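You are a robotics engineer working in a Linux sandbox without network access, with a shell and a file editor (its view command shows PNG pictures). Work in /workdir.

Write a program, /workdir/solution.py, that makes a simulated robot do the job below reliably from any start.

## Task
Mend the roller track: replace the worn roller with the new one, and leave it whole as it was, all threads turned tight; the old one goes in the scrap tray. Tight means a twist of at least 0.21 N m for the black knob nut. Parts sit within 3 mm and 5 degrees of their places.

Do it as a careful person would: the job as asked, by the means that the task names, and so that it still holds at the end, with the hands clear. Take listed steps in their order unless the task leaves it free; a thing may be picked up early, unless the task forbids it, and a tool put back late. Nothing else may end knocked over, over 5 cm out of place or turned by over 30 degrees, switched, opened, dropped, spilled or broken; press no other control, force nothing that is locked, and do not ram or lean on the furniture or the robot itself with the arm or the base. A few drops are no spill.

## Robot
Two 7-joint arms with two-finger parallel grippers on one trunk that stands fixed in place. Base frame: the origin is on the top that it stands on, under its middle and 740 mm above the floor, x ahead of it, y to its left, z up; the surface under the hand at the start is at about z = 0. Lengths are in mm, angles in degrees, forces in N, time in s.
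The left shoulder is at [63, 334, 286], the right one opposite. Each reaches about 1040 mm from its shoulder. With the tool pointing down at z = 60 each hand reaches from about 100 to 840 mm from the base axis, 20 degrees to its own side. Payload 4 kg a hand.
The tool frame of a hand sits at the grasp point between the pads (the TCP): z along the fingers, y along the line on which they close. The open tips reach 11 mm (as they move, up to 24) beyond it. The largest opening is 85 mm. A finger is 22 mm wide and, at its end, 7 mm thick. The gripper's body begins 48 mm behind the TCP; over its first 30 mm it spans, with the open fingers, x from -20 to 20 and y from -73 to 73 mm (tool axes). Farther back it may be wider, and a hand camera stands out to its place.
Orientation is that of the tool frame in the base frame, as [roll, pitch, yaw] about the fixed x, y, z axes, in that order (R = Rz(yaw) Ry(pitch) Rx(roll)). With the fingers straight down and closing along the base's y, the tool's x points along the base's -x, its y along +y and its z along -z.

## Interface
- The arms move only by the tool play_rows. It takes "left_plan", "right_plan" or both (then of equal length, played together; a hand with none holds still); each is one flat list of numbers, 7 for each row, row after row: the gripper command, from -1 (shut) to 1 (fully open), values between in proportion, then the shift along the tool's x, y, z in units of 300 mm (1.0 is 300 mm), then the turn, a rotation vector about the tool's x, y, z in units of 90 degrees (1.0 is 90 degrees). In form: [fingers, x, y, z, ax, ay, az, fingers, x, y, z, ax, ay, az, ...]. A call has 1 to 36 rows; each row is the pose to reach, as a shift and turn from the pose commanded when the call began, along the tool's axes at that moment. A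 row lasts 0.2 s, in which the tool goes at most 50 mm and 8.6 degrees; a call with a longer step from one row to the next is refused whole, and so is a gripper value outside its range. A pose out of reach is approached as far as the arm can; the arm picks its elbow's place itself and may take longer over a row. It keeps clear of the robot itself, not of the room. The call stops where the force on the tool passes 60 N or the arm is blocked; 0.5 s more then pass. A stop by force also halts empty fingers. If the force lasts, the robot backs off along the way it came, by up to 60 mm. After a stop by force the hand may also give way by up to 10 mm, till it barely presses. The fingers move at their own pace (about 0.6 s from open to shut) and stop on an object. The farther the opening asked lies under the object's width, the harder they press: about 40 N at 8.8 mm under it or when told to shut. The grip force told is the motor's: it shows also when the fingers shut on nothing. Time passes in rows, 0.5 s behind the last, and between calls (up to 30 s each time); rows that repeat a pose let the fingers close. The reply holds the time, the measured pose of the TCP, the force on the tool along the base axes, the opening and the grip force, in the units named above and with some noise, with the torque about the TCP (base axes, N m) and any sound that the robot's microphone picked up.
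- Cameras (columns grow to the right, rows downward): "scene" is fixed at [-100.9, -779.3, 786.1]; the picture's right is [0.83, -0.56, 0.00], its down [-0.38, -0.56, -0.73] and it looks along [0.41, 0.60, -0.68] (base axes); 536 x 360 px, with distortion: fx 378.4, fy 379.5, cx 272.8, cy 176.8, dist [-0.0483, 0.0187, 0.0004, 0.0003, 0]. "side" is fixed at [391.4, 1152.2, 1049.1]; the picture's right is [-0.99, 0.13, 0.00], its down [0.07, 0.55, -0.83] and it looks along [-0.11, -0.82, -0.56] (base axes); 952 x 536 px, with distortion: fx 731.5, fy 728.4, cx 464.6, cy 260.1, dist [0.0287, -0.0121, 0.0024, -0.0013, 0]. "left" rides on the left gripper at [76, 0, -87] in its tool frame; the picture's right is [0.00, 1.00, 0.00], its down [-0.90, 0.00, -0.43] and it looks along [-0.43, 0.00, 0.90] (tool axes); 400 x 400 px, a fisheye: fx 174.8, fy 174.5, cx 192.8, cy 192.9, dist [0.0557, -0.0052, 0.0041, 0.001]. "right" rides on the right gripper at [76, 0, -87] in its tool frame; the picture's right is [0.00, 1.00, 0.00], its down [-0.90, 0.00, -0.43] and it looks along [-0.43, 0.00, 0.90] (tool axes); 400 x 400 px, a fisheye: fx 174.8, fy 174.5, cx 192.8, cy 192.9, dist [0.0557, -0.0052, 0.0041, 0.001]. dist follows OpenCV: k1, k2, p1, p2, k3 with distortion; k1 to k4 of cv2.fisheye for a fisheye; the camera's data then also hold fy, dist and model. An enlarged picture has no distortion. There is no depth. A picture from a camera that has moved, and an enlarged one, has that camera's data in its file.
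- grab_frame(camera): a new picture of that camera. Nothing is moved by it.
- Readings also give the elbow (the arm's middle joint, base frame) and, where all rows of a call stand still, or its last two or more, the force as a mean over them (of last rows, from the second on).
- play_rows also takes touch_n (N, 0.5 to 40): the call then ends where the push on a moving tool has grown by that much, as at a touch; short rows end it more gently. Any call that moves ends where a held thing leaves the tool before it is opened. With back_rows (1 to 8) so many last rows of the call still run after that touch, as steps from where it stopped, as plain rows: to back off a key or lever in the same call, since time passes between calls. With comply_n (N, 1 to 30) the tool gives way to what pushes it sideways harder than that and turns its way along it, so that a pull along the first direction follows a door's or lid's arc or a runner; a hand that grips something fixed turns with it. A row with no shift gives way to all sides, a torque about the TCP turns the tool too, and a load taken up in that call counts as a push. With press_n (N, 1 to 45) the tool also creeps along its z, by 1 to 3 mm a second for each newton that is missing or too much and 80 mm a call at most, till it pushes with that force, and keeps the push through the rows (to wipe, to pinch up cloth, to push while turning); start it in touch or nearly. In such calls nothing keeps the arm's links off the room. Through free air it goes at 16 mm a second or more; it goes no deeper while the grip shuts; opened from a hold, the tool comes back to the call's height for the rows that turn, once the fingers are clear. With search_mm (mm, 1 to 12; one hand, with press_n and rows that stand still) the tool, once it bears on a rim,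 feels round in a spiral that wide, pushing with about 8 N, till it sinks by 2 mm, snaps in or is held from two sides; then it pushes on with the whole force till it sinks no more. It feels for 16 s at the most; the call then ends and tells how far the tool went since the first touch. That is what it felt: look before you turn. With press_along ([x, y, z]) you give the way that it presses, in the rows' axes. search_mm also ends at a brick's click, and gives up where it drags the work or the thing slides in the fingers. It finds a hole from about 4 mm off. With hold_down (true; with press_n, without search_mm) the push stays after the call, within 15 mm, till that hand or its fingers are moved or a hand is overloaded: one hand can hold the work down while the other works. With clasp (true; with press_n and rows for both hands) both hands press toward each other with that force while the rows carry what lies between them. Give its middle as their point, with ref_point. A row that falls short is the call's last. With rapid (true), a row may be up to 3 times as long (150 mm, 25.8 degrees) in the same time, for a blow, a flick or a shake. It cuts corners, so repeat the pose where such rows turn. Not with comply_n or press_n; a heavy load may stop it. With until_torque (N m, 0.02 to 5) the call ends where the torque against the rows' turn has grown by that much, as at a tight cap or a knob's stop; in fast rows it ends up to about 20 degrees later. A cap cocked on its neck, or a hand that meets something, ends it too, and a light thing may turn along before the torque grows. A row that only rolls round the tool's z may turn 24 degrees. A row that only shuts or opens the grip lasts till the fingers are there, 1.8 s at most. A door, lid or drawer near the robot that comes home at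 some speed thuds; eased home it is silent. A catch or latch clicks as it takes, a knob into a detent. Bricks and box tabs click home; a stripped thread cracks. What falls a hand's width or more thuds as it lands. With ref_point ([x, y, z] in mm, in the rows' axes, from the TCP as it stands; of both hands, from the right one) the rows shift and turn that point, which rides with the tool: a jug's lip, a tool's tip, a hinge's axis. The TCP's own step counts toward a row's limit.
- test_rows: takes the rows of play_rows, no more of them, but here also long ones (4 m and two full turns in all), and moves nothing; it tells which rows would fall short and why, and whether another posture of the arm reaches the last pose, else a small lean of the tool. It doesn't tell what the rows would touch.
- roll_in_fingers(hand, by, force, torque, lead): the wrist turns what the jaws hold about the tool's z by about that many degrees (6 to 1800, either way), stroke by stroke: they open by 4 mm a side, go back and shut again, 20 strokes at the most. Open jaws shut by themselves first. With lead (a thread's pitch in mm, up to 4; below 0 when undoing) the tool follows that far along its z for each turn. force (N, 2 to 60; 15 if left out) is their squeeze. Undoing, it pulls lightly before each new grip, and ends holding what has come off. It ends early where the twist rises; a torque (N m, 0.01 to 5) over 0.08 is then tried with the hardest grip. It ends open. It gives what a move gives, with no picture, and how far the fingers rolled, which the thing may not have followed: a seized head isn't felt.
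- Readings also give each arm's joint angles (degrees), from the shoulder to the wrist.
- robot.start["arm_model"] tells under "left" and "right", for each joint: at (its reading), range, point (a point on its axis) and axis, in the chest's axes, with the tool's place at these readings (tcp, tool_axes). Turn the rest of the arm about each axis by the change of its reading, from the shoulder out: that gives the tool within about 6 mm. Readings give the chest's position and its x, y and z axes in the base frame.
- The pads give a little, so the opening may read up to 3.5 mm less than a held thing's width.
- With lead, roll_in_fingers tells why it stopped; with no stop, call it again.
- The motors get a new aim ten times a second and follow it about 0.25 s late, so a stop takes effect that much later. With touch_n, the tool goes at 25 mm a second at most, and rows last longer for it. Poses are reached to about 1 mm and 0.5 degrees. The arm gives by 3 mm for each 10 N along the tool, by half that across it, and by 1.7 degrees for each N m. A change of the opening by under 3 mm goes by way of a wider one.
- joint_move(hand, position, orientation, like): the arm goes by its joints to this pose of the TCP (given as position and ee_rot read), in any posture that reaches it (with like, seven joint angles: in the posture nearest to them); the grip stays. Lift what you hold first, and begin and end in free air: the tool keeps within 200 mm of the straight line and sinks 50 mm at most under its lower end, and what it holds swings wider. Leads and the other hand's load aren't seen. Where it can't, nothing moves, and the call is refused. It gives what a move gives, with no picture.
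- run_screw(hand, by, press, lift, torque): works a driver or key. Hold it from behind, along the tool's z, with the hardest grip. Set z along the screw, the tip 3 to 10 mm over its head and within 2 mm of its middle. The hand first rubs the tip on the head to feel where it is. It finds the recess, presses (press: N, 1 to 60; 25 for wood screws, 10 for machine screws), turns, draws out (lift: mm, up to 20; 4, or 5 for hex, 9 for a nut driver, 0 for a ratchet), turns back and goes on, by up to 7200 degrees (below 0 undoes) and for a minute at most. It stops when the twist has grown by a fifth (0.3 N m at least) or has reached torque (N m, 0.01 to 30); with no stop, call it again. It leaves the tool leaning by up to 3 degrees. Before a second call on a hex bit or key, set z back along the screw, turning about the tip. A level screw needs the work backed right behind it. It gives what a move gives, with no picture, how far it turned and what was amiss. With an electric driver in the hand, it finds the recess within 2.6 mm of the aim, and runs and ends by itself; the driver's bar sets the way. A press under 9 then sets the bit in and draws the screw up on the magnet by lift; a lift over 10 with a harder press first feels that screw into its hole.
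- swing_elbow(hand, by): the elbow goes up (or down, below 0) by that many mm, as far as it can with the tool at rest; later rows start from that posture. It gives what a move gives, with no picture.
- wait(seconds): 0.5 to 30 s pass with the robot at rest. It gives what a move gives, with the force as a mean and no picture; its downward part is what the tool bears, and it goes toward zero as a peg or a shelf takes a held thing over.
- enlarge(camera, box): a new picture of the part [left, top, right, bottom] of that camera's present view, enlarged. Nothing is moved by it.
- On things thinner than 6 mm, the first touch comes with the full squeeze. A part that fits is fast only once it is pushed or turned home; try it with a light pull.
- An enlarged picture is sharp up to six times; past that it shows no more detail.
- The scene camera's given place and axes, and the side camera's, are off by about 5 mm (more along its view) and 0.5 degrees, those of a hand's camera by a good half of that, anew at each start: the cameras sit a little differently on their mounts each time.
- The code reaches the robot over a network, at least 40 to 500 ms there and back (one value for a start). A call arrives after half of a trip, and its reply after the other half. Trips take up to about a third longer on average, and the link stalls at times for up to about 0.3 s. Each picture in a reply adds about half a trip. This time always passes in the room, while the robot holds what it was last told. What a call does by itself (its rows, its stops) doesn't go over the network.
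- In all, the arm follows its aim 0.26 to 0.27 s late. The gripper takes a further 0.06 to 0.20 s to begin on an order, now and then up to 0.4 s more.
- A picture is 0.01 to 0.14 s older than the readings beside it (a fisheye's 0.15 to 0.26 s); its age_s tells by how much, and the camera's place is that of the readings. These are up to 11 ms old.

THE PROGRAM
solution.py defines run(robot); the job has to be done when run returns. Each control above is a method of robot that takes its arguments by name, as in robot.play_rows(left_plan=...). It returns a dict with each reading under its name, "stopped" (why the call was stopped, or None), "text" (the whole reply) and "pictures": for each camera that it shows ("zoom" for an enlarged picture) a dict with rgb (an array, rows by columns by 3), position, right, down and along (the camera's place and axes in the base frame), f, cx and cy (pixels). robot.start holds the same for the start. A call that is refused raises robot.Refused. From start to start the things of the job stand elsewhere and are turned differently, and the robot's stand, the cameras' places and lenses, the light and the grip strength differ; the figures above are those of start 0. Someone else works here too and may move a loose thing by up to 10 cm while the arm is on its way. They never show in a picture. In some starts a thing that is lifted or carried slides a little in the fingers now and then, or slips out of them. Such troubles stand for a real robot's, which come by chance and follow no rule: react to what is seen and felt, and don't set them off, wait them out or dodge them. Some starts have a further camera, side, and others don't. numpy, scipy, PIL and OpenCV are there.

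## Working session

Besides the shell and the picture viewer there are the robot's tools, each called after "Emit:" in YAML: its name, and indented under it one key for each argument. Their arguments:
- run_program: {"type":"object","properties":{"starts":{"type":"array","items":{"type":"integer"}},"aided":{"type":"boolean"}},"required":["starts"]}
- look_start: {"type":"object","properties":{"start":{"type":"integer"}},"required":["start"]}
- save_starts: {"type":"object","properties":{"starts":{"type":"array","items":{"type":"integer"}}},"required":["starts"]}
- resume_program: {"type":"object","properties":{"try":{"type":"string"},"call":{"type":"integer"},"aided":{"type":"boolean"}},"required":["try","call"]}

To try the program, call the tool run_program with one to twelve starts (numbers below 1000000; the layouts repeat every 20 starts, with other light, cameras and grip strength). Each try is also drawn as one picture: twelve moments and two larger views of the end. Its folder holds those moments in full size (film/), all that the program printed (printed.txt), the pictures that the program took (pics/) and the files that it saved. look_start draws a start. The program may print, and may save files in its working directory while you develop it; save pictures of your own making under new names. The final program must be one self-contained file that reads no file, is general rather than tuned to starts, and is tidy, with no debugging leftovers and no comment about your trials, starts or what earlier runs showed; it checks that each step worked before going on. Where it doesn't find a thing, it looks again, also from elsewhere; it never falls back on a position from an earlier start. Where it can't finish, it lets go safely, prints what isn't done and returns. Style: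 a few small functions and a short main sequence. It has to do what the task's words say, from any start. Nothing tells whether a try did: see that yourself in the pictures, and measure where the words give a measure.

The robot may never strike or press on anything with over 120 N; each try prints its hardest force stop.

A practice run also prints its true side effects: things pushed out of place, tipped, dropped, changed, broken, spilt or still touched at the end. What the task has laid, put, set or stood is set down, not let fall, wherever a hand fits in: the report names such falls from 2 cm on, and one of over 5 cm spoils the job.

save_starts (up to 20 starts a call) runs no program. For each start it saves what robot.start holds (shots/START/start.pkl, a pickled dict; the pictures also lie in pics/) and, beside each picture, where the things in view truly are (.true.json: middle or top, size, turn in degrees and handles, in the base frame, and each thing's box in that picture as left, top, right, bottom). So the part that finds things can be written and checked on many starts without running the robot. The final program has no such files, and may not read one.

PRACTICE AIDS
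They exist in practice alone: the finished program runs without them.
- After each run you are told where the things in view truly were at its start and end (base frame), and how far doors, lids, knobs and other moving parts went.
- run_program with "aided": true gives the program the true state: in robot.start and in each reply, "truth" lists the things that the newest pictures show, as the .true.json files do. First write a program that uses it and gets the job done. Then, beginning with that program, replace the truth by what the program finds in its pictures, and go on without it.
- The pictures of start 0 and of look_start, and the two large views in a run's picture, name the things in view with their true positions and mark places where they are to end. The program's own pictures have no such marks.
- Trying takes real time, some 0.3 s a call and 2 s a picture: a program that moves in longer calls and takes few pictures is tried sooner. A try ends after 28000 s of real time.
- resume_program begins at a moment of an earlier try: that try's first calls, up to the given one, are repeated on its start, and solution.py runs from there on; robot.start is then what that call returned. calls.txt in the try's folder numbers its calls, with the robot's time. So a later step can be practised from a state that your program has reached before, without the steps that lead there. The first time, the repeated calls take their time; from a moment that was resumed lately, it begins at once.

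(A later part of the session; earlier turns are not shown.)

```bash
cd /workdir/dev; cat src/e_job.py
```

```text
# ---------------------------------------------------------------- handling the parts

CARRY_Z = 100.0         # the height of a carried part's middle: just above the knobs
TRAVEL_Z = 320.0        # the height at which the empty hand goes across: above the leaflet
TIGHT = 0.36            # N m; safely above the 0.21 asked for


@dataclass(eq=False)
class Part:
    name: str
    kind: Kind
    home: np.ndarray = None     # its place in the track
    pose: np.ndarray = None     # where it was last seen or put
    seated: bool = False        # whether it is in its place; for a knob, on its stud
    wedged: bool = False        # whether it has fallen onto or between the rollers
    turns: float = 0.0          # how many degrees a knob is unscrewed


def grip(kind, heading=0.0, lean=0.0, offset=0.0):
    """The tool's pose in a part's frame: the camera toward heading, the wrist leaning that way."""
    slant = np.sin(np.radians(lean))
    tips = frame((offset - 10 * slant, 0, 11 * abs(slant) - kind.depth), pitch=lean)
    return frame(yaw=heading) @ tips @ frame((0, 0, 23.5)) @ DOWN


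def holds_for(kind):
    """Ways to hold a part, with what each costs: upright and in the middle is best."""
    if kind is KNOB:
        ways = itertools.product((0,), (0, 15, 25, 32), (0,))
    elif kind is RAIL:
        ways = itertools.product((0, 180), (0, 15, 25, 32, 37), (0, 50, 100, -100, 145))
    else:
        ways = itertools.product((0,), (0, 12, 20, -12), (0,))
    return [(6 * abs(lean) + 4 * abs(shift), grip(kind, heading, lean, shift)) for heading, lean, shift in ways]


def alike(kind, pose):
    """Poses in which a part looks the same as in this one, with what each costs. A rail keeps its way round."""
    if kind is KNOB:
        return [(0, pose @ frame(yaw=yaw)) for yaw in range(0, 360, 30)]
    if kind is RAIL:
        return [(0, pose)]
    return [(10 * abs(roll), pose @ frame(yaw=yaw, roll=roll)) for yaw in (0, 180) for roll in (0, -20, 20)]


def balls(kind, hold):
    """Balls in the tool's frame that fill the hand and the part in it."""
    length, width, _ = kind.size
    spine = np.outer(np.linspace(-1, 1, length // 20), ((length - width) / 2, 0, 0))
    return np.vstack([HAND, np.c_[apply(inverse(hold), spine), np.full(len(spine), width / 2)]])


def above(pose, hold):
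    """The tool's pose at carrying height over a part's pose."""
    return raised(pose, max(CARRY_Z - pose[2, 3], 12)) @ hold


def effort(source, target):
    return distance(source, target) + abs(wrap(yaw_of(source) - yaw_of(target)))


class Bench:
    """The working arm, and what it knows of the things on the table."""

    def __init__(self, arm, track):
        self.arm, self.track, self.room, self.earlier, self.parts = arm, track, None, [], []
        self.held, self.hold, self.mishaps, self.dice = None, None, [], np.random.default_rng(0)
        self.troubles = (Unfinished, arm.robot.Refused)

    # ---- getting about

    def route(self, start, goal, shape=HAND, heights=(0, 180, 300)):
        """A way for the hand that is in reach and keeps clear of things, or None."""
        def allowed(poses):
            return self.arm.comfortable(poses).all() and self.room.clear(poses, shape, 8).all()

        turnings = ((0, 1), (0, 0.6), (0.4, 1), (0, 0.2), (0.4, 0.6), (0.8, 1))
        ways = itertools.product(heights, (0, 1, 2), turnings)
        return next(filter(None, (self.arm.arch(start, goal, *way, allowed) for way in ways)), None)

    def way_to(self, goal):
        return self.route(self.arm.aim, goal) or self.arm.arch(self.arm.aim, goal, 300)

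    def approach(self, pose, *legs):
        """Takes the hand, if empty, high over a pose. Gives whether it can go down to it and on along the legs."""
        if not self.held:
            self.arm.travel(self.arm.lifted(pose, TRAVEL_Z))
        return self.arm.reaches(self.way_to(raised(pose, 30)) + [pose], *legs)

    def viewpoint(self, along, across, turn=0.0, z=TRAVEL_Z):
        """An upright pose over a point given in the track's frame, drawn into the arm's easy reach."""
        offset = (apply(self.track, (along, across, 0)) - self.arm.shoulder)[:2]
        offset *= np.clip(np.linalg.norm(offset), 215, 590) / np.linalg.norm(offset)
        position = np.r_[self.arm.shoulder[:2] + offset, z]
        return frame(position, self.arm.azimuth(position) + turn) @ DOWN

    def view_from(self, *spot):
        self.arm.travel(self.viewpoint(*spot))
        return self.arm.look()

    # ---- looking

    def calibrate(self, z):
        """Finds the track exactly, and with it how the hand's camera really sits. Gives the slots, worn one first."""
        views = [self.view_from(0, -15)]
        self.track = find_track(views, self.track)
        for turn in (-90, 90, 0):
            self.arm.glide(self.arm.arch(self.arm.aim, self.viewpoint(0, -15, turn, z), 0))
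            views.append(self.arm.look())
        track, correction, support = fit(views, TRACK, self.track, (20, 20, 0.3, 0, 0, 5), (4, 4, 4, 0.4, 0.4, 0.4))
        slots = [track @ frame((x, 0, ROLLER_Z - RAIL_Z), 90) for x in SLOTS]
        blues = [share_of(blue, views, apply(slot, np.linspace((-45, 0, 12), (45, 0, 12), 20))) for slot in slots]
        if support < 0.5 or not min(blues) < 0.35 < 0.5 < sorted(blues)[1]:
            return None
        self.track, self.arm.correction = track, correction
        return [slots[k] for k in np.argsort(blues)]

    def survey(self, wide=False):
        """Looks over the table, from nearby or also from farther out, and maps what stands on it."""
        spots = [(-270, -40), (0, -20), (270, -40)]
        if wide:
            spots += [(420, -120, -70), (120, 40, 80), (-120, 40, -80), (-420, -120, 70)]
        if apply(inverse(self.track), self.arm.aim[:3, 3])[0] > 0:
            spots.reverse()
        self.room = Room([self.view_from(*spot) for spot in spots], self.track, leeway=40 * wide)

    def locate(self, part, views, least=SURE):
        others = [other.pose for other in self.parts if other.kind is part.kind and other is not part]
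        return self.room.locate(part.kind, part.pose, others, views, least)

    def search_gaps(self, kind):
        """The pose of a knob or roller that has fallen between two rollers, where it shows only as a change."""
        z, across, top = (43, range(-44, 45, 2), ring(24) + (0, 0, 6)) if kind is KNOB else (
            55, [0], np.linspace((-45, 0, 13), (45, 0, 13), 24))
        poses = [self.track @ frame((x, y, z - RAIL_Z), 90) for x in SLOTS[1:] - 25 for y in across]
        changes = self.room.change(self.earlier, np.array([apply(pose, top) for pose in poses]))
        return poses[np.argmax(changes)] if np.max(changes) > 0.2 else None

    def find(self, part):
        """Finds a loose thing in the last survey's pictures, or else in a wider survey's."""
        pose = self.locate(part, self.room.views, 0.45)
        if pose is None and part.kind in (KNOB, ROLLER, WORN):
            pose = self.search_gaps(part.kind)
        if pose is None:
            self.survey(wide=True)
            pose = self.locate(part, self.room.views)
        if pose is None and part.kind is WORN:          # it does not show in its slot, so the fingers feel for it
            pose = part.home
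        if pose is None:
            raise Unfinished(f"the {part.name} was not found")
        part.seated = part.home is not None and distance(pose, part.home) < (9 if part.kind is KNOB else 3)
        part.wedged = part.kind is not RAIL and self.room.among_rollers(pose) and pose[2, 3] > 40
        part.pose = part.home if part.seated else pose

    def measure(self, kind, guess, spread, within):
        """Fits a thing in a new picture from where the hand is. Gives its pose, or None if it is not near guess."""
        pose, _, support = fit([self.arm.look()], kind, guess, spread)
        return pose if support > SURE and distance(pose, guess) < within else None

    # ---- planning

    def free_spots(self, kind, source, hold):
        """Some poses on the bare table for a part held in this way, with what each costs."""
        spots = grid_at(kind.size[2] / 2)[::3, ::3].reshape(-1, 3)
        spots = spots[(apply(inverse(self.track), spots)[:, 1] < RAIL_Y + 10) & (self.room.height(spots, 16) < 0)]
        for yaw in range(0, 360, 45 if kind is KNOB else 90):
            poses = np.tile(frame(yaw=yaw_of(self.track) + yaw), (len(spots), 1, 1))
            poses[:, :3, 3] = spots
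            poses = poses[self.arm.comfortable(poses @ hold)]
            room = np.sum([self.room.clear(poses @ hold, balls(kind, hold), margin) for margin in (8, 22, 40)], axis=0)
            reach = np.linalg.norm(poses[:, :2, 3] - self.arm.shoulder[:2], axis=1)
            fees = np.take([np.inf, 450, 120, 0], room) + np.interp(reach, (0, 260, 540, 715), (520, 0, 0, 1200))
            if kind is KNOB:        # best on its own side of the track, so as not to be carried over the rollers
                outward = self.track[:3, 1] * np.sign((source - self.track)[:3, 3] @ self.track[:3, 1])
                fees += 1.5 * np.maximum((source - poses)[:, :3, 3] @ outward, 0)
            costs = fees + np.linalg.norm(poses[:, :3, 3] - source[:3, 3], axis=1)
            for _ in range(6):
                if np.isfinite(costs).any():
                    best = np.argmin(costs)
                    yield fees[best], poses[best]
                    costs[np.linalg.norm(poses[:, :3, 3] - poses[best, :3, 3], axis=1) < 70] = np.inf

    def fits(self, pose):
        """Whether the arm can take this pose at a part, with the hand's body clear of the tall things about."""
        return self.arm.comfortable([pose, raised(pose, 30)]).all() and self.room.clear([raised(pose, 25)], HAND[4:], 0)

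    def awkwardness(self, pose):
        """What a hand's pose costs: for a twisted wrist, the track's wall or the other arm close by, a past failure."""
        twisted = abs(wrap(yaw_of(pose) - self.arm.azimuth(pose[:3, 3])))
        cramped = pose[2, 3] < 40 and TRACK_TOP in self.room.height(apply(pose, [(0, -26, 20), (0, 26, 20)]), 14)
        crowded = max(260 - np.hypot(*(apply(pose, (0, 0, -100)) - self.arm.shoulder * (1, -1, 1))[:2]), 0)
        failures = sum(np.linalg.norm((pose - mishap)[:2] @ (40, 0, -60, 1)) < 25 for mishap in self.mishaps)
        chance = self.dice.uniform(0, 40 * len(self.mishaps))
        return twisted / 2 + 1000 * cramped + crowded ** 2 / 40 + 400 * failures + chance

    def reckon(self, priced, hold):
        """Those of a part's poses that the hand can take with this hold, with their full costs."""
        return [(cost + self.awkwardness(pose @ hold), pose) for cost, pose in priced if self.fits(pose @ hold)]

    def choose(self, part, place=None):
        """The plainest way to take a part to a place or a free spot: its pose as gripped, the hold and the target."""
        arm, kind, options = self.arm, part.kind, []
        poses = alike(kind, part.pose)[3::6] if kind is KNOB and part.wedged else alike(kind, part.pose)
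        for cost, hold in [(0, self.hold)] if self.held else holds_for(kind):
            sources = [(0, arm.aim @ inverse(hold))] if self.held else self.reckon(poses, hold)
            if sources:
                targets = self.free_spots(kind, part.pose, hold) if place is None else alike(kind, place)
                options += [(cost + extra + fee + effort(source, target), source, hold, target)
                            for fee, target in self.reckon(targets, hold) for extra, source in sources]
        options.sort(key=lambda option: option[0])
        for heights in ((0,), (180, 300)):
            routes = ((option, self.route(above(*option[1:3]), above(option[3], option[2]), balls(kind, option[2]),
                                          heights)) for option in options)
            for (_, source, hold, target), poses in itertools.islice(filter(lambda entry: entry[1], routes), 30):
                if self.approach(source @ hold, poses + [target @ hold]):
                    return source, hold, target
        raise Unfinished(f"there is no way to move the {part.name}")

    # ---- picking up and setting down

    def check_grip(self, part):
        if not self.arm.holds(part.kind):
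            part.seated = False
            raise Unfinished(f"the {part.name} is not in the fingers")

    def grasp(self, part, pick):
        """Goes down onto a part and shuts the fingers on it."""
        self.arm.opening = part.kind.size[1] + 10
        self.arm.feel(pick, force=6)
        if distance(self.arm.pose, pick) < (7 if part.wedged else 3.5):
            self.arm.fingers(SHUT)
        self.check_grip(part)

    def lift(self, part, hold):
        start = self.arm.aim
        if not (self.arm.feel(above(start @ inverse(hold), hold), force=20) and self.arm.holds(part.kind)):
            if self.arm.holds(part.kind):
                self.arm.feel(start, force=20)
            raise Unfinished(f"the {part.name} did not come up")
        self.held, self.hold, part.seated = part, hold, False

    def pick_up(self, part, place=None):
        """Grips and lifts a part in a way that suits where it is to go. Gives its pose there."""
        try:
            source, hold, target = self.choose(part, place)
        except Unfinished:
            if place is not None:           # no one grip suits both ends, so the part is first laid somewhere handier
                self.deliver(self.pick_up(part))
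            raise
        self.arm.glide(self.way_to(above(source, hold)))
        by_sight = not (part.wedged or part.seated and part.kind.colour is dull)
        if by_sight:
            seen = self.locate(part, [self.arm.look()])
            if seen is None or distance(seen, part.pose) > 25:
                part.seated = False
                raise Unfinished(f"the {part.name} is no longer where it was")
            source, part.pose = seen @ inverse(part.pose) @ source, seen
            self.arm.move(above(source, hold))
        self.grasp(part, source @ hold)
        if part.kind is RAIL and self.arm.read("finger_gap") < 17:
            self.roll_over(part, hold)
            raise Unfinished(f"the {part.name} lay on its side")
        if by_sight and part.kind in (RAIL, ROLLER) and self.measure(part.kind, source, HELD, within=6) is None:
            part.seated = False
            raise Unfinished(f"the {part.name} is not gripped where it should be")
        self.lift(part, inverse(source) @ self.arm.aim)
        return target

    def carry(self, target):
        arm, goal = self.arm, above(target, self.hold)
        arm.glide(self.route(arm.aim, goal, balls(self.held.kind, self.hold)) or arm.arch(arm.aim, goal, 0))

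    def lower(self, target, snug):
        """Lowers the held part till it rests, feeling for the hole if it is to fit. Gives whether it got down."""
        arm, goal = self.arm, target @ self.hold
        arm.move(above(target, self.hold))
        arm.feel(raised(goal, -5), force=4, step=3)
        for searches in range(3):
            self.check_grip(self.held)
            if (arm.pose - goal)[2, 3] < (4 if snug else 12):       # the part may have slid down in the fingers
                return True
            if snug and searches < 2:
                arm.press([arm.aim] * 3, 8, search_mm=4)
        arm.feel(above(target, self.hold), force=20)
        return False

    def allow_for_slide(self, least):
        """Looks how the held part lies in the fingers, and goes by that if it is off by more than least."""
        kind, expected = self.held.kind, self.arm.pose @ inverse(self.hold)
        seen = self.measure(kind, expected, (3, 3, 3, 0, 0, 0) if kind is KNOB else HELD, within=25)
        if seen is not None and mismatch(expected, seen) > least:
            self.hold = inverse(seen) @ self.arm.pose

    def deliver(self, target, snug=False):
        """Carries the held part to target and sets it down. Gives how far below the target it came to rest."""
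        part = self.held
        self.carry(target)
        for least in (2, 0):
            self.check_grip(part)
            if snug:
                self.allow_for_slide(least)
            if self.lower(target, snug):
                self.let_go()
                sunk, part.pose = (target - part.pose)[2, 3], levelled(target)
                return sunk
        raise Unfinished(f"the {part.name} does not go down into its place")

    def lay_aside(self):
        self.deliver(self.choose(self.held)[2])

    def let_go(self):
        if self.held:
            self.held.pose, self.held = levelled(self.arm.pose @ inverse(self.hold)), None
        self.arm.fingers(OPEN)
        self.arm.follow(self.arm.way(self.arm.aim, at_least(self.arm.aim, 125), step=20))

    def recover(self):
        """Sets down whatever is in the hand, on a free spot or else right below, and takes the hand up."""
        for left in (3, 2, 1, 0):
            self.mishaps.append(self.arm.pose)
            if not (self.held and self.arm.holds(self.held.kind)):
                break
            with suppress(*self.troubles):
                if left:
                    return self.lay_aside()
                self.arm.feel(raised(self.arm.aim, 20 - self.arm.aim[2, 3]), force=4, step=3)
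        self.let_go()

    # ---- righting what has fallen

    def tipping(self, rail):
        """The hand's poses as it tips a rail on the table past its balance by its upper edge; None without room."""
        options = []
        for (cost, hold), side in itertools.product(holds_for(RAIL), (1, -1)) if rail.pose[2, 3] < 12 else ():
            hinge, first = rail.pose @ frame((0, 8 * side, -8)), raised(rail.pose, 7) @ hold
            poses = [hinge @ frame(roll=-side * angle) @ inverse(hinge) @ first for angle in range(0, 56, 5)]
            if self.arm.comfortable(poses).all() and self.room.clear(raised(poses, 12), HAND[4:], 0).all():
                options.append((cost + self.awkwardness(first), poses))
        options.sort(key=lambda option: option[0])
        return next((poses for _, poses in options if self.approach(poses[0], poses)), None)

    def roll_over(self, rail, hold):
        """Tips the gripped rail from its side onto its face. Where there is no room, lifts it to be laid elsewhere."""
        arm, pick = self.arm, self.arm.aim
        self.let_go()
        poses = self.tipping(rail)
        pick = poses[0] if poses else pick
        arm.glide(self.way_to(raised(pick, 40)))
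        self.grasp(rail, pick)
        if poses:
            arm.follow(poses, touch_n=20)
            arm.fingers(21)
            arm.move(arm.aim @ frame((0, 0, -40)), step=4)
        else:
            self.lift(rail, hold)

    def turn_over(self, knob):
        """Sets a knob that is upside down on the far rail, tips it onto its rim and from there onto its hub."""
        arm, (first, last) = self.arm, (frame(pitch=lean) @ frame((0, 0, 18.5)) @ DOWN for lean in (45, -45))
        spots = [self.track @ frame((x, RAIL_Y, KNOB_Z - RAIL_Z), yaw) for x in (-65, 65) for yaw in (0, 180)]
        spot = min(spots, key=lambda spot: np.linalg.norm(spot[:3, 3] - arm.shoulder) + self.awkwardness(spot @ first))
        self.deliver(self.pick_up(knob, spot))
        for source, target in itertools.permutations((spot, raised(spot, 6.5))):
            arm.travel(at_least(spot @ DOWN, TRAVEL_Z))
            arm.glide(self.way_to(above(source, first)))
            self.grasp(knob, source @ first)
            self.lift(knob, last)
            self.deliver(target)

    # ---- turning the knobs

    def round_stud(self, knob, lean, angles):
        """Poses of the hand on a knob at its present height, turned by these angles from facing outward."""
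        centre = knob.home[:3, 3] + (0, 0, np.clip(knob.turns / 360, 0, THREAD))
        return [frame(centre) @ grip(KNOB, self.arm.azimuth(centre) + angle, lean) for angle in angles]

    def take_hold(self, knob, side):
        """Grips a knob at one side of a stroke, with the least lean that leaves room. Gives lean and half stroke."""
        for lean in (0, 10, 15, 20, 25, 30, 35):
            angles = np.arange(-140, 141, 10)
            awkward = angles[~self.arm.comfortable(self.round_stud(knob, lean, angles))]
            half = min([*(abs(awkward) - 10), 70 if lean else 140])
            stroke = self.round_stud(knob, lean, np.linspace(side * half, -side * half, 15))
            if half >= 60 and self.approach(stroke[0], stroke):
                self.arm.glide(self.way_to(raised(stroke[0], CARRY_Z - KNOB_Z)))
                self.grasp(knob, stroke[0])
                return lean, half
        raise Unfinished(f"the {knob.name} is out of reach")

    def regrip(self, knob, lean, angle):
        """Opens the fingers at the end of a stroke and grips the knob again at its beginning."""
        back = self.round_stud(knob, lean, [angle, *steps(angle, -angle, 8.4 if lean else 23.5), -angle, -angle])
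        self.arm.follow([self.arm.aim, *back], [OPEN] * len(back) + [SHUT])
        self.check_grip(knob)

    def unscrew(self, knob):
        """Turns a knob, stroke by stroke, till a light pull lifts it."""
        lean, half = self.take_hold(knob, -1)
        while knob.turns < 2 * 360 * THREAD:
            stroke = self.round_stud(knob, lean, steps(-half, half, 8.4 if lean else 23.5))
            pulled = self.arm.follow(stroke + [raised(stroke[-1], 5)] * 2)
            knob.turns += 2 * half
            if pulled and (self.arm.aim - self.arm.pose)[2, 3] < 2 and self.arm.holds(KNOB):
                knob.turns = 360 * THREAD
                return self.lift(knob, grip(KNOB, lean=lean))
            self.regrip(knob, lean, half)
        raise Unfinished(f"the {knob.name} does not come off")

    def run_down(self, knob):
        """Turns a knob down: swiftly while it runs free, in small steps once it resists. Gives whether it is tight."""
        arm, centre, twists = self.arm, knob.home[:3, 3], []
        lean, half = self.take_hold(knob, 1)
        while knob.turns > -720:
            if twists or not arm.follow(self.round_stud(knob, lean, steps(half, -half, 8.4)), until_torque=0.3):
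                for angle in steps(wrap(yaw_of(arm.aim) - arm.azimuth(centre)), -half, 5):
                    arm.follow(self.round_stud(knob, lean, [angle]))
                    twists.append(arm.twist(centre))
                    if sum(twists[-3:]) > 3 * TIGHT or sum(twists[-24:]) > 24 * TIGHT / 3:      # or the fingers slip
                        knob.turns -= half - angle
                        return True
                twists = twists if np.mean(twists[-6:]) > 0.08 else []
            knob.turns -= 2 * half
            self.regrip(knob, lean, -half)
        return False

    # ---- the steps of the job

    def take_off(self, part):
        """Moves a part from the track to a free spot on the table."""
        if part.kind is KNOB and part.seated:
            self.unscrew(part)
            self.lay_aside()
        elif part.pose[2, 3] > 12:
            self.deliver(self.pick_up(part))

    def scrap(self, worn, tray):
        """Lays the worn roller in the tray, and checks that the tray is still round it."""
        self.find(tray)
        if inside(worn.pose, tray.pose):
            return
        spot = inverse(tray.pose) @ self.pick_up(worn, tray.pose)
        self.carry(tray.pose @ spot)
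        seen = self.locate(tray, [self.arm.look()], 0.45)
        if seen is not None and distance(seen, tray.pose) > 8:
            tray.pose = seen
        self.deliver(tray.pose @ spot)
        if not inside(worn.pose, self.locate(tray, [self.arm.look()])):
            raise Unfinished(f"the {worn.name} is not in the tray")

    def put_in(self, part):
        """Seats a rail or the new roller in the track, and checks that it lies there."""
        if not part.seated:
            self.deliver(self.pick_up(part, part.home), snug=True)
            if self.measure(part.kind, part.home, LYING, within=3) is None:
                raise Unfinished(f"the {part.name} is not seen in its place")
            part.seated = True

    def screw_on(self, knob):
        """Sets a knob on its stud and tightens it. If it jams early or never grips, it comes off again."""
        if not knob.seated:
            sunk = self.deliver(self.pick_up(knob, raised(knob.home, THREAD)), snug=True)
            knob.seated = True
            if sunk > 3.3:                  # upside down, it slides over the thread
                knob.pose = knob.home
                self.turn_over(knob)
                raise Unfinished(f"the {knob.name} was upside down")
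        tight = self.run_down(knob)
        self.let_go()
        if not tight or knob.turns > 360:
            self.take_off(knob)
            raise Unfinished(f"the {knob.name} does not run down its thread")

    def do(self, step, part, *more):
        """Does a step after a new look at the table, and starts it over if it goes wrong."""
        self.mishaps = []
        for tries in range(10):
            try:
                self.survey(wide=tries > 1)
                self.earlier = self.earlier if tries else self.room.views
                if not part.seated:
                    self.find(part)
                if part.wedged or part.kind is KNOB and not part.seated and part.pose[2, 3] > 12:
                    self.take_off(part)
                else:
                    return step(part, *more)
            except self.troubles as trouble:
                print(f"Trouble: {trouble}.")
                self.recover()
        raise Unfinished("a step went wrong again and again")


# ---------------------------------------------------------------- the job

def share_of(colour, views, points):
    """How much of these points shows in a colour, over all pictures that see them."""
    shares = [colour(view.sample(pixels[None]))[0][seen] for view in views for pixels, seen in [view.project(points)]]
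    return np.concatenate([*shares, [0.5]]).mean()


def inside(pose, tray):
    return tray is not None and (abs(apply(inverse(tray), pose[:3, 3])) < (70, 45, 12)).all()


def find_track(views, known=None):
    """The rough pose of yellow rails with blue rollers between them, y away from the robot; else the known one.

    Each picture is judged by itself, since the cameras disagree by more than a rail's width.
    """
    rails = [(x, y, 8) for x in range(-150, 151, 10) for y in (-RAIL_Y, RAIL_Y)]
    rollers = [(x, y, -8) for x in SLOTS for y in range(-40, 41, 10)]
    found = [(0.4, known)]
    for view in views:
        for pose in candidates([view], TRACK, RAIL_Z + 4)[:1]:
            pose = raised(pose, -4) @ frame(yaw=0 if pose[:2, 1] @ pose[:2, 3] > 0 else 180)
            likeness = share_of(yellow, [view], apply(pose, rails)) * share_of(blue, [view], apply(pose, rollers))
            found.append((likeness, pose))
    return max(found, key=lambda entry: entry[0])[1]


def set_up(robot):
    """Finds the track, parks the arm that is farther from it and gives the other one's bench."""
    arms = [Arm(robot, side) for side in ("left", "right")]
    track = find_track([View(picture) for picture in robot.start["pictures"].values()])
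    for arm in arms:
        if track is None:
            arm.travel(frame((330, 0.7 * arm.shoulder[1], 420)) @ DOWN)
            track = find_track([arm.look(), View(robot.grab_frame(camera="scene")["pictures"]["scene"])])
    if track is None:
        raise Unfinished("the track was not found")
    arm, idle = sorted(arms, key=lambda arm: abs(arm.shoulder[1] - track[1, 3]))
    side = np.sign(idle.shoulder[1])
    idle.travel(frame((160, 680 * side, 400), 75 * side) @ DOWN)
    bench = Bench(arm, track)
    arm.travel(bench.viewpoint(0, -15, z=380))
    return bench


def list_steps(bench):
    """Takes stock of the track's parts. Gives the steps of the job: what each does, how, and to what."""
    slots = bench.calibrate(150) or bench.calibrate(190) or bench.calibrate(230)
    if not slots:
        raise Unfinished("the rails and the worn roller could not be made out")
    sides = (("near", -RAIL_Y), ("far", RAIL_Y))
    knobs = [Part(f"{name} knob", KNOB, bench.track @ frame((0, y, KNOB_Z - RAIL_Z))) for name, y in sides]
    rails = [Part(f"{name} rail", RAIL, bench.track @ frame((0, y, 0))) for name, y in sides]
    worn = Part("worn roller", WORN, slots[0])
    bench.parts = [*knobs, *rails, worn, *(Part("roller", ROLLER, slot) for slot in slots[1:])]
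    for part in bench.parts:
        part.pose, part.seated = part.home, True
    new, tray = Part("new roller", ROLLER, slots[0]), Part("scrap tray", TRAY)
    bench.survey()
    bench.find(new)
    bench.find(tray)
    return [*((bench.take_off, part) for part in knobs + rails),
            (bench.scrap, worn, tray),
            *((bench.put_in, part) for part in [new, *rails[::-1]]),
            *((bench.screw_on, knob) for knob in knobs[::-1])]


def run(robot):
    todo = None
    try:
        bench = set_up(robot)
        todo = list_steps(bench)
        while todo:
            bench.do(*todo[0])
            todo.pop(0)
        bench.arm.move(bench.arm.lifted(bench.arm.aim, 250))
    except (Unfinished, robot.Refused) as trouble:
        left = [f"{step.__name__.replace('_', ' ')} the {part.name}" for step, part, *_ in todo or ()]
        print(f"Stopped, as {trouble}. Not done: {'the whole job' if todo is None else ', '.join(left) or 'nothing'}.")
```

```bash
cd /workdir/dev; cat src/a_geometry.py src/b_vision.py src/c_room.py src/d_arm.py
```

```text
"""Mend the roller track: knobs and rails off, worn roller into the tray, new roller in, rails and knobs back on.

Lengths are in mm and angles in degrees. A pose is a 4 x 4 matrix in the base frame. A part's own frame sits at
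its middle, with x along its length and z up.
"""
import itertools
from contextlib import suppress
from dataclasses import dataclass
from typing import Callable

import cv2
import numpy as np
from scipy.optimize import least_squares
from scipy.spatial.transform import Rotation


class Unfinished(Exception):
    """A step could not be done."""


# ---------------------------------------------------------------- geometry

inverse = np.linalg.inv


def frame(position=(0, 0, 0), yaw=0.0, pitch=0.0, roll=0.0):
    pose = np.eye(4)
    pose[:3, :3] = Rotation.from_euler("ZYX", [yaw, pitch, roll], degrees=True).as_matrix()
    pose[:3, 3] = position
    return pose


def motion(vector):
    """The pose given by a shift and a rotation vector."""
    pose = np.eye(4)
    pose[:3, :3] = Rotation.from_rotvec(vector[3:], degrees=True).as_matrix()
    pose[:3, 3] = vector[:3]
    return pose


def vector_of(pose):
    return np.r_[pose[:3, 3], Rotation.from_matrix(pose[:3, :3]).as_rotvec(degrees=True)]


def apply(pose, points):
    return np.asarray(points, float) @ pose[:3, :3].T + pose[:3, 3]


def raised(pose, height):
    return frame((0, 0, height)) @ pose


def at_least(pose, z):
    return raised(pose, max(z - pose[2, 3], 0))


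def yaw_of(pose):
    return np.degrees(np.arctan2(pose[..., 1, 0], pose[..., 0, 0]))


def levelled(pose):
    return frame(pose[:3, 3], yaw_of(pose))


def distance(a, b):
    return np.linalg.norm(a[:3, 3] - b[:3, 3])


def mismatch(a, b):
    """How far two poses are apart, with a degree counting as a millimetre."""
    return np.linalg.norm(vector_of(inverse(a) @ b))


def wrap(angle):
    return (angle + 180) % 360 - 180


def steps(first, last, step):
    """Even steps, none longer than step, that lead from first to last."""
    return np.linspace(first, last, int(abs(last - first) / step) + 2)[1:]


def box(length, width, height):
    return np.array(list(itertools.product((-0.5, 0.5), repeat=3))) * (length, width, height)


def ring(diameter):
    turns = np.linspace(0, 2 * np.pi, 24, endpoint=False)
    return np.c_[np.cos(turns), np.sin(turns), 0 * turns] * diameter / 2


# ---------------------------------------------------------------- the things, as drawn on the leaflet

def ramp(value, zero, one):
    return np.clip((value - zero) / (one - zero), 0, 1)


def chroma(rgb):
    """Log ratios of red and of blue to green, which hardly change with the light."""
    light = np.log(rgb + 4.0)
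    return light[..., 0] - light[..., 1], light[..., 2] - light[..., 1]


def yellow(rgb):
    r, b = chroma(rgb)
    return ramp(b, -0.22, -0.42) * ramp(r, 0.55, 0.4)


def blue(rgb):
    return ramp(chroma(rgb)[1], 0.32, 0.45)


def red(rgb):
    r, b = chroma(rgb)
    return ramp(r, 0.25, 0.4) * ramp(b, -0.5, -0.35)


def dull(rgb):
    r, b = chroma(rgb)
    return ramp(r, -0.28, -0.16) * ramp(r, 0.5, 0.3) * ramp(abs(b), 0.4, 0.28) * ramp(rgb.max(axis=-1), 150, 110)


@dataclass(eq=False)
class Kind:
    size: tuple
    colour: Callable
    solids: list                # corner points of the convex pieces that show in the kind's colour
    holes: tuple = ()           # middles of the holes in its top
    levels: tuple = ()          # heights at which to look for it: on the table, upside down, in or on the track
    depth: float = 0.0          # how far below its middle the fingertips reach when they grip it


RAIL_Y, RAIL_Z, KNOB_Z, ROLLER_Z, TRACK_TOP, HOLE = 68.0, 54.0, 69.5, 36.0, 78.0, 7.2
THREAD = 6.0            # how far a knob stands above its seat where its thread begins; the pitch is 1 mm
SLOTS = np.arange(-125, 126, 50)
TRACK = Kind((320, 154, 16), yellow, [box(320, 18, 16) + (0, y, 0) for y in (-RAIL_Y, RAIL_Y)],
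             [(x, y, 8) for x in (-100, 100) for y in (-RAIL_Y, RAIL_Y)])
RAIL = Kind((320, 18, 16), yellow, [box(320, 18, 16)], [(-100, 0, 8), (100, 0, 8)], (8, RAIL_Z), depth=4)
KNOB = Kind((28, 28, 15), dull, [ring(28) + (0, 0, 7.5)], [(0, 0, 7.5)], (7.5, 2, KNOB_Z + THREAD / 2), depth=5)
ROLLER = Kind((141, 28, 28), blue, [np.vstack([ring(27.7)[:, ::-1] + (x, 0, 0) for x in (-57, 57)])], (),
              (14, 28, ROLLER_Z, 60), depth=8)
WORN = Kind(ROLLER.size, dull, ROLLER.solids, (), (14, 18), depth=8)
TRAY = Kind((180, 110, 35), red, [box(180, 110, 0) + (0, 0, 17.5)], (), (17.5,))


# ---------------------------------------------------------------- seeing

SURE = 0.33             # the share of an outline that must be borne out for a thing to count as seen
LYING, ASKEW, HELD = (10, 10, 0, 0, 0, 10), (10, 10, 10, 0, 5, 10), (12, 0.5, 2, 0, 5, 0.5)     # spreads for fit
CELL = 4
GRID = np.dstack(np.meshgrid(np.arange(-200.0, 800, CELL), np.arange(-1100.0, 1100, CELL), indexing="ij"))


def grid_at(z):
    return np.dstack([GRID, np.full(GRID.shape[:2], z)])


class View:
    """A picture with its camera."""

    def __init__(self, picture, correction=np.eye(4), gap=0.0):
        self.lens, self.rgb, self.gap = picture, picture["rgb"].astype(np.float32), gap
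        axes = Rotation.from_matrix(np.column_stack([picture[axis] for axis in ("right", "down", "along")]))
        self.pose = motion(np.r_[picture["position"], axes.as_rotvec(degrees=True)]) @ correction

    def project(self, points):
        """Pixels of points in the base frame, and whether the camera has a free view that way."""
        x, y, z = np.moveaxis(apply(inverse(self.pose), points), -1, 0)
        k, off_axis = self.lens["dist"], np.hypot(x, y) + 1e-9
        angle = np.arctan2(off_axis, z)
        if self.lens.get("model") == "fisheye":
            x, y = np.array([x, y]) * angle * np.polyval([*k[::-1], 1], angle ** 2) / off_axis
            gripper = (y > 0.04) & (abs(x) < 0.3 + 1.2 * y)
            between_fingers = (y < 0.48) & (abs(x) < self.gap / 330)
            seen = (angle < 1.05) & (between_fingers | ~gripper)
        else:
            z = np.maximum(z, 1.0)
            x, y = np.array([x, y]) * np.polyval([k[1], k[0], 1], (off_axis / z) ** 2) / z
            seen = angle < 0.75
        pixels = np.stack([self.lens["cx"] + self.lens["f"] * x, self.lens["cy"] + self.lens["fy"] * y], axis=-1)
        return pixels, seen & ((pixels > 1) & (pixels < np.array(self.rgb.shape[1::-1]) - 2)).all(axis=-1)

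    def sample(self, pixels):
        return cv2.remap(self.rgb, pixels.astype(np.float32), None, cv2.INTER_LINEAR)

    def from_above(self, z):
        """The colours on the table's grid at height z, and the cells that the picture shows."""
        pixels, seen = self.project(grid_at(z))
        return self.sample(pixels), seen


def outline(view, kind, pose):
    """Points along a thing's silhouette and holes, the way it runs there and whether it is a hole's rim."""
    loops, points, ways, rims = [], [], [], []
    for solid in kind.solids:
        rays = apply(pose, solid) - view.pose[:3, 3]
        flat = rays[:, :2] / np.maximum(-rays[:, 2:], 1.0)
        loops.append((solid[cv2.convexHull(flat.astype(np.float32), returnPoints=False).ravel()], False))
    for corners, rim in loops + [(ring(HOLE)[::-2] + hole, True) for hole in kind.holes]:
        for a, b in zip(corners, np.roll(corners, -1, axis=0)):
            way, count = (b - a) / np.linalg.norm(b - a), int(np.clip(np.linalg.norm(b - a) / 2, 1, 40))
            if abs(way[0]) > 0.9 or a[2] + b[2] > -6 or pose[2, 3] > 70:     # else a support may hide this end
                points += [a + (b - a) * (k + 0.5) / count for k in range(count)]
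                ways += [way] * count
                rims += [rim] * count
    return np.array(points), np.array(ways), np.array(rims)


def edges(view, kind, pose, reach):
    """Looks across the expected outline, reach pixels each way, for the place where the thing's colour ends.

    Gives the outline's points in view, their normals in the picture, the pixels found, whether one was found, and
    whether the outline runs across the thing there.
    """
    points, ways, rims = outline(view, kind, pose)
    pixels, seen = view.project(apply(pose, points))
    normals = (view.project(apply(pose, points + 0.5 * ways))[0] - pixels)[:, ::-1] * (-1, 1)
    normals /= np.linalg.norm(normals, axis=1, keepdims=True) + 1e-9
    steps = np.arange(-reach - 2, reach + 2.1, 0.5)
    profile = view.sample(pixels[:, None] + steps[:, None] * normals[:, None])
    inside, light = kind.colour(profile), profile.sum(axis=2) + 1
    slope = np.linalg.norm(profile[:, 5:-3] - profile[:, 3:-5], axis=2)
    darker = ramp(light[:, 8:] / light[:, :-8], 0.9, 0.7) * rims[:, None]
    gate, steps = inside[:, :-8] * np.maximum(1 - inside[:, 8:], darker), steps[4:-4]
    peak = steps[np.argmax(slope * gate * np.exp(-(steps / reach) ** 2), axis=1)]
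    near = np.abs(steps - peak[:, None]) <= 1.5
    weights = slope ** 2 * near + 1e-6
    pixels += normals * ((weights * steps).sum(axis=1) / weights.sum(axis=1))[:, None]
    found, across = (gate * near).max(axis=1) > 0.4, abs(ways[:, 0]) < 0.7
    return [column[seen] for column in (points, normals, pixels, found, across)]


def fit(views, kind, pose, spread, mount_spread=(0,) * 6):
    """Lays a thing's outline onto the pictures.

    The spreads tell how far the thing's pose and the camera's mounting may be off (shift, then turn). Gives the
    pose, the correction to the camera, and the share of the outline that the pictures bear out, along the thing or
    across it, whichever is less.
    """
    spreads = np.r_[spread, mount_spread] * np.repeat((1, kind is not KNOB, 1, 1), 3)
    free, values = spreads > 0, np.zeros(np.count_nonzero(spreads))
    cameras = [view.pose for view in views]

    def settle(values):
        change = np.zeros(12)
        change[free] = values * spreads[free]
        for view, camera in zip(views, cameras):
            view.pose = camera @ motion(change[6:])
        return pose @ motion(change[:6]), motion(change[6:])

    def misfit(values):
        placed = settle(values)[0]
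        return np.concatenate([((view.project(apply(placed, points))[0] - pixels) * normals).sum(axis=1) * found
                               for view, (points, normals, pixels, found, _) in zip(views, matches)])

    def softened(values):
        errors = misfit(values)
        return np.r_[errors / (1 + (errors * 8 / reach) ** 2) ** 0.3, values]

    for reach in (12, 12, 8, 5, 3, 3):
        matches = [edges(view, kind, settle(values)[0], reach) for view in views]
        values = least_squares(softened, values, max_nfev=12).x
    found, across = (np.concatenate([match[k] for match in matches]) for k in (3, 4))
    good = found & (np.abs(misfit(values)) < 1.2)
    return (*settle(values), min(good[group].sum() / max(group.sum(), 6) for group in (across, ~across)))


def candidates(views, kind, z):
    """Level poses at height z where the pictures show a patch of the kind's colour and shape, best first."""
    layers = [view.from_above(z + np.vstack(kind.solids)[:, 2].mean()) for view in views]
    votes, voters = np.sum([(kind.colour(rgb) * seen, seen) for rgb, seen in layers], axis=0)
    evidence = np.float32(votes / np.maximum(voters, 1))
    yaws, scores, half = np.arange(0, 1 if kind is KNOB else 180, 4), [], int(kind.size[0] / CELL / 1.6) + 8
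    for yaw in yaws:
        shape = np.zeros((2 * half + 1,) * 2, np.uint8)
        for solid in kind.solids:
            corners = (apply(frame(yaw=yaw), solid)[:, 1::-1] / CELL + half) * 16
            cv2.fillConvexPoly(shape, cv2.convexHull(corners.astype(np.int32)), 1, shift=4)
        core, rim = cv2.erode(shape, None), cv2.dilate(shape, None, iterations=4) - cv2.dilate(shape, None)
        scores.append(cv2.filter2D(evidence, -1, core / core.sum() - 1.5 * rim / rim.sum()))
    best, turn = np.max(scores, axis=0), np.argmax(scores, axis=0)
    peaks = np.argwhere((best == cv2.dilate(best, np.ones((9, 9)))) & (best > 0.2))
    return [frame((*GRID[i, j], z), yaws[turn[i, j]]) for i, j in sorted(peaks, key=lambda p: -best[tuple(p)])]


class Room:
    """What a set of pictures tells about the table: how high things stand on it, and where a loose thing lies.

    The hand may stand out over the table's edge by leeway.
    """

    def __init__(self, views, track, leeway=0):
        self.views, self.track, self.widened = views, track, {}
        along, across, _ = np.moveaxis(apply(inverse(track), grid_at(0)), -1, 0)
        layers = [(np.dstack(chroma(rgb)), seen) for rgb, seen in (view.from_above(0) for view in views)]
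        in_front = (abs(along) < 400) & (across < -85) & (across > -200)
        mat = np.median(np.vstack([tint[seen & in_front] for tint, seen in layers]), axis=0)
        bare = [seen & (np.linalg.norm(tint - mat, axis=2) < 0.4 * np.linalg.norm(mat)) for tint, seen in layers]
        bare = cv2.medianBlur(np.uint8(np.any(bare, axis=0)), 3)
        patches = cv2.connectedComponents(bare)[1]
        table = np.uint8(np.isin(patches, patches[in_front & (bare > 0)]))
        table = cv2.morphologyEx(table, cv2.MORPH_OPEN, np.ones((17, 17)), borderValue=0)   # a blue post is no mat
        cv2.rectangle(table, cv2.boundingRect(table), 1, cv2.FILLED)
        airspace = cv2.dilate(table, None, iterations=leeway // CELL)
        leaflet = cv2.dilate(cv2.erode((1 - bare) * (across > 95), np.ones((25, 25))), np.ones((25, 39)))
        front = np.min(across[(leaflet > 0) & (abs(along) < 230)], initial=150)
        x, y = np.moveaxis(GRID, -1, 0)
        self.top = np.max([np.where(airspace, np.where(bare & table, -50, 55), 600),            # walls, shelves
                           np.where((abs(along) < 165) & (abs(across) < 82), TRACK_TOP, -50),
                           np.where(leaflet, np.minimum(2 * (across - front) + 15, 270), -50),
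                           np.where((x < 82) & (abs(y) < 35), 105, -50),                        # the robot's bracket,
                           np.where(np.hypot(x, y) < 52, 400, -50),                             # its pole
                           np.where(np.hypot(x - 60, abs(y) - 330) < 50, 400, -50)], axis=0)    # and its arms' feet

    def height(self, points, radius):
        """The top of the highest thing within radius of each point."""
        size = 2 * round(radius / CELL) + 1
        if size not in self.widened:
            disc = cv2.getStructuringElement(cv2.MORPH_ELLIPSE, (size, size))
            self.widened[size] = cv2.dilate(self.top.astype(np.float32), disc)
        cells = np.clip(np.round((points[..., :2] - GRID[0, 0]) / CELL).astype(int), 0, np.array(self.top.shape) - 1)
        return self.widened[size][cells[..., 0], cells[..., 1]]

    def clear(self, poses, balls, margin):
        """For each pose, whether the balls that ride with it stay above all things within margin of them."""
        poses = np.asarray(poses)
        middles = [poses[:, :3] @ np.r_[ball[:3], 1] for ball in balls]
        return np.all([middle[:, 2] - radius > self.height(middle, radius + margin)
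                       for middle, radius in zip(middles, balls[:, 3])], axis=0)

    def among_rollers(self, pose):
        return (abs(apply(inverse(self.track), pose[:3, 3])[:2]) < (160, 56)).all()

    def change(self, earlier, points):
        """For each row of points, how much its look differs from that in earlier pictures from the same places."""
        total, count = 0, 1e-6
        for old in earlier:
            new = min(self.views, key=lambda view: distance(view.pose, old.pose))
            (pixels, seen), (pixels_now, _) = old.project(points), new.project(points)
            change = abs(np.log((new.sample(pixels_now) + 10) / (old.sample(pixels) + 10))).mean(axis=2)
            total, count = total + (np.minimum(change, 0.3) * seen).sum(axis=1), count + seen.sum(axis=1)
        return total / count

    def locate(self, kind, last, others, views, least):
        """The pose of a thing that was last seen at last, if at all, and is none of the others; or None."""
        def possible(pose):
            hidden = kind.colour is dull and self.among_rollers(pose)
            taken = any(np.hypot(*(pose - other)[:2, 3]) < 20 for other in others)
            return self.height(pose[:3, 3], 0) < 100 and not hidden and not taken

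        def rated(guess, spread=LYING, doubt=0.0):
            pose, _, support = fit(views, kind, guess, spread)
            if last is not None:
                doubt += max(np.hypot(*(pose - last)[:2, 3]) - 110, 0) / 500
            return (support - doubt) * possible(pose), pose

        found = [(0, None) if last is None or last[2, 3] > TRACK_TOP else rated(last)]
        for level in kind.levels if found[0][0] < 0.7 else ():
            guesses = [guess for guess in filter(possible, candidates(views, kind, level))
                       if kind is RAIL or (level > 30) == (self.height(guess[:3, 3], 0) == TRACK_TOP)]
            found += [rated(guess) for guess in guesses[:4]] + [rated(guess, ASKEW, 0.2) for guess in guesses[:1]]
        rating, pose = max(found, key=lambda entry: entry[0])
        if rating < least:
            return None
        turn = 0 if last is None else wrap(yaw_of(last) - yaw_of(pose))
        return at_least(pose, kind.levels[0]) @ frame(yaw=turn if kind is KNOB else 180 * (abs(turn) > 90))


# ---------------------------------------------------------------- the arm

DOWN = frame(roll=180)
WRIST = np.array([0, 0, -310, 1.0])
OPEN, SHUT = 38.0, 0.0
HAND = np.array([(0, -23, 13, 11), (0, 23, 13, 11), (0, -33, -22, 16), (0, 33, -22, 16), (0, -36, -62, 20),
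                 (0, 36, -62, 20), (76, 0, -90, 22), (-58, 0, -95, 24), (0, 0, -120, 46), (0, 0, -200, 46),
                 (0, 0, -300, 60)], float)     # balls (x, y, z, radius) that fill the hand and the wrist


class Arm:
    """One arm. Rows count from the pose last commanded, which no reading tells, so it is followed here as aim."""

    def __init__(self, robot, side):
        self.robot, self.side, self.reading = robot, side, robot.start
        self.shoulder = np.array([60, 330 if side == "left" else -330, 285.0])
        self.aim, self.checks, self.opening = self.pose, 1, OPEN
        self.correction = np.eye(4)

    def read(self, name):
        return np.array(self.reading[f"{self.side}_{name}"], float)

    @property
    def pose(self):
        return frame(self.read("position"), *self.read("ee_rot")[::-1])

    def look(self):
        picture = self.robot.grab_frame(camera=self.side)["pictures"][self.side]
        return View(picture, self.correction, self.read("finger_gap"))

    def holds(self, kind):
        return -5 < self.read("finger_gap") - kind.size[1] < 1.6

    def twist(self, centre):
        """The torque against tightening, about the upright axis through centre."""
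        lever = (self.read("position") - centre) / 1000
        return (self.read("ft_torque") + np.cross(lever, self.read("contact_force")))[2]

    # ---- reach

    def azimuth(self, point):
        return np.degrees(np.arctan2(point[..., 1] - self.shoulder[1], point[..., 0] - self.shoulder[0]))

    def comfortable(self, poses):
        """For each pose, whether the elbow and the last joint stay well inside their ranges."""
        poses = np.asarray(poses)
        wrists = poses[..., :3, :] @ WRIST
        span = np.linalg.norm(wrists - self.shoulder, axis=-1)
        return (span > 248) & (span < 715) & (abs(wrap(yaw_of(poses) - self.azimuth(wrists))) < 150)

    def reaches(self, *legs):
        """Asks the robot whether it can follow these lists of poses, one after the other."""
        poses = [pose for leg in legs for pose in leg[::-(len(leg) * len(legs) // 36 + 1)][::-1]]
        return "every row is in reach" in self.robot.test_rows(**self.plan(poses, [OPEN] * 36))["text"]

    def lifted(self, pose, z):
        """The pose at height z or above, drawn toward the shoulder if it would be out of reach up there."""
        pose = at_least(pose, z)
        x, y, up = pose[:3] @ WRIST - self.shoulder
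        excess = min(np.sqrt(max(714 ** 2 - up ** 2, 0)) / np.hypot(x, y) - 1, 0)
        return frame((x * excess, y * excess, 0)) @ pose

    # ---- ways

    def coordinates(self, pose):
        """Position, heading, lean and tilt, with the heading counted the way the last joint can turn."""
        angles = Rotation.from_matrix((pose @ DOWN)[:3, :3]).as_euler("ZYX", degrees=True)
        outward = self.azimuth(pose[:3] @ WRIST)
        return np.r_[pose[:3, 3], outward + wrap(angles[0] - outward), angles[1:]]

    def way(self, start, goal, step=35, bend=0, turning=(0, 1)):
        """Poses, one for each row, from start to goal: bent round the shoulder, and turning over a part of the way."""
        a, b, share = self.coordinates(start), self.coordinates(goal), np.linspace(0, 1, 51)
        path = a + (b - a) * np.repeat([share, ramp(share, *turning)], 3, axis=0).T
        plane = (path[:, :2] - self.shoulder[:2]) @ (1, 1j)
        detour = bend * (plane[0] * (plane[-1] / plane[0]) ** share - plane)
        path[:, :2] += np.c_[detour.real, detour.imag]
        moves = np.diff(path, axis=0, prepend=path[:1])
        rows = np.cumsum(np.maximum(np.linalg.norm(moves[:, :3], axis=1) / step, abs(moves[:, 3:]).sum(axis=1) / 8))
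        path = np.transpose([np.interp(steps(0, rows[-1], 1), rows, column) for column in path.T])
        poses = np.tile(np.eye(4), (len(path), 1, 1))
        poses[:, :3, :3] = Rotation.from_euler("ZYX", path[:, 3:], degrees=True).as_matrix()
        poses[:, :3, 3] = path[:, :3]
        return list(poses @ DOWN)

    def arch(self, start, goal, z, bend=1, turning=(0, 1), allowed=len):
        """A way that goes across at height z or above; None if that part of it is not allowed."""
        ends = [self.lifted(pose, z) for pose in (start, goal)]
        across = self.way(*ends, 30, bend, turning)
        return self.way(start, ends[0]) + across + self.way(ends[1], goal) if allowed(across) else None

    # ---- moving

    def plan(self, poses, openings):
        rows, turn = [], np.zeros(3)
        for pose, opening in zip(poses, openings):
            shift, short = np.split(vector_of(inverse(self.aim) @ pose), 2)
            long = short * (1 - 360 / max(np.linalg.norm(short), 1e-6))
            turn = min(short, long, key=lambda option: np.linalg.norm(option - turn))
            rows.append([opening / 42.5 - 1, *shift / 300, *turn / 90])
        return {f"{self.side}_plan": np.round(rows, 6).ravel().tolist()}

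    def follow(self, poses, openings=None, **options):
        """Plays the poses as rows. Gives False if something stopped the arm."""
        openings = openings or [self.opening] * len(poses)
        for k in range(0, len(poses), 36):
            self.reading = self.robot.play_rows(**self.plan(poses[k:k + 36], openings[k:]), **options)
            self.aim, self.opening = poses[k:k + 36][-1], openings[k:k + 36][-1]
            short = mismatch(self.aim, self.pose) > (2 if "out of reach" in self.reading["text"] else 10)
            if self.reading["stopped"] or "press_n" in options or short:
                self.aim, self.checks = self.pose, 1
                return False
        return True

    def glide(self, poses):
        """Follows poses through free air, and lets the reading at the end trim the aim."""
        if not self.follow(poses + poses[-1:]):
            raise Unfinished("the arm did not get where it was sent")
        self.checks = min(self.checks + 1, 6)
        self.aim = self.aim @ motion(vector_of(inverse(self.aim) @ self.pose) / self.checks)

    def move(self, goal, step=35):
        self.glide(self.way(self.aim, goal, step))

    def feel(self, goal, force, step=5):
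        """Moves slowly and stops at a touch. Gives False if there was one."""
        return self.follow(self.way(self.aim, goal, step), touch_n=force)

    def press(self, poses, force, **options):
        """Plays the poses while pushing straight down."""
        self.follow(poses, press_n=force, press_along=(-self.aim[2, :3]).tolist(), **options)

    def fingers(self, opening):
        self.follow([self.aim], [opening])

    def take_posture(self, pose):
        """Goes by the joints to a high pose, with the elbow up. Gives False if the robot finds no way."""
        sign = 1 if self.side == "right" else -1
        outward, heading = self.azimuth(pose[:3] @ WRIST), self.coordinates(pose)[3]
        try:
            self.reading = self.robot.joint_move(
                hand=self.side, position=pose[:3, 3].tolist(),
                orientation=Rotation.from_matrix(pose[:3, :3]).as_euler("xyz", degrees=True).tolist(),
                like=[sign * outward, 10, 0, 95, 0, 75, sign * (heading - outward)])
        except self.robot.Refused:
            return False
        self.aim, self.checks = (self.pose, 1) if distance(pose, self.pose) > 3 else (pose, 6)
        return True

    def travel(self, pose):
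        """Takes the empty hand up and across to a high pose, or as near as it gets.

        It goes by the joints, since in rows the elbow drifts aside till the first joint is at its end.
        """
        if self.aim[2, 3] < pose[2, 3] - 10:
            self.follow(self.way(self.aim, self.lifted(self.aim, pose[2, 3])))
        if not self.take_posture(pose):
            self.follow(self.way(self.aim, pose, bend=1))
            self.take_posture(pose)
```

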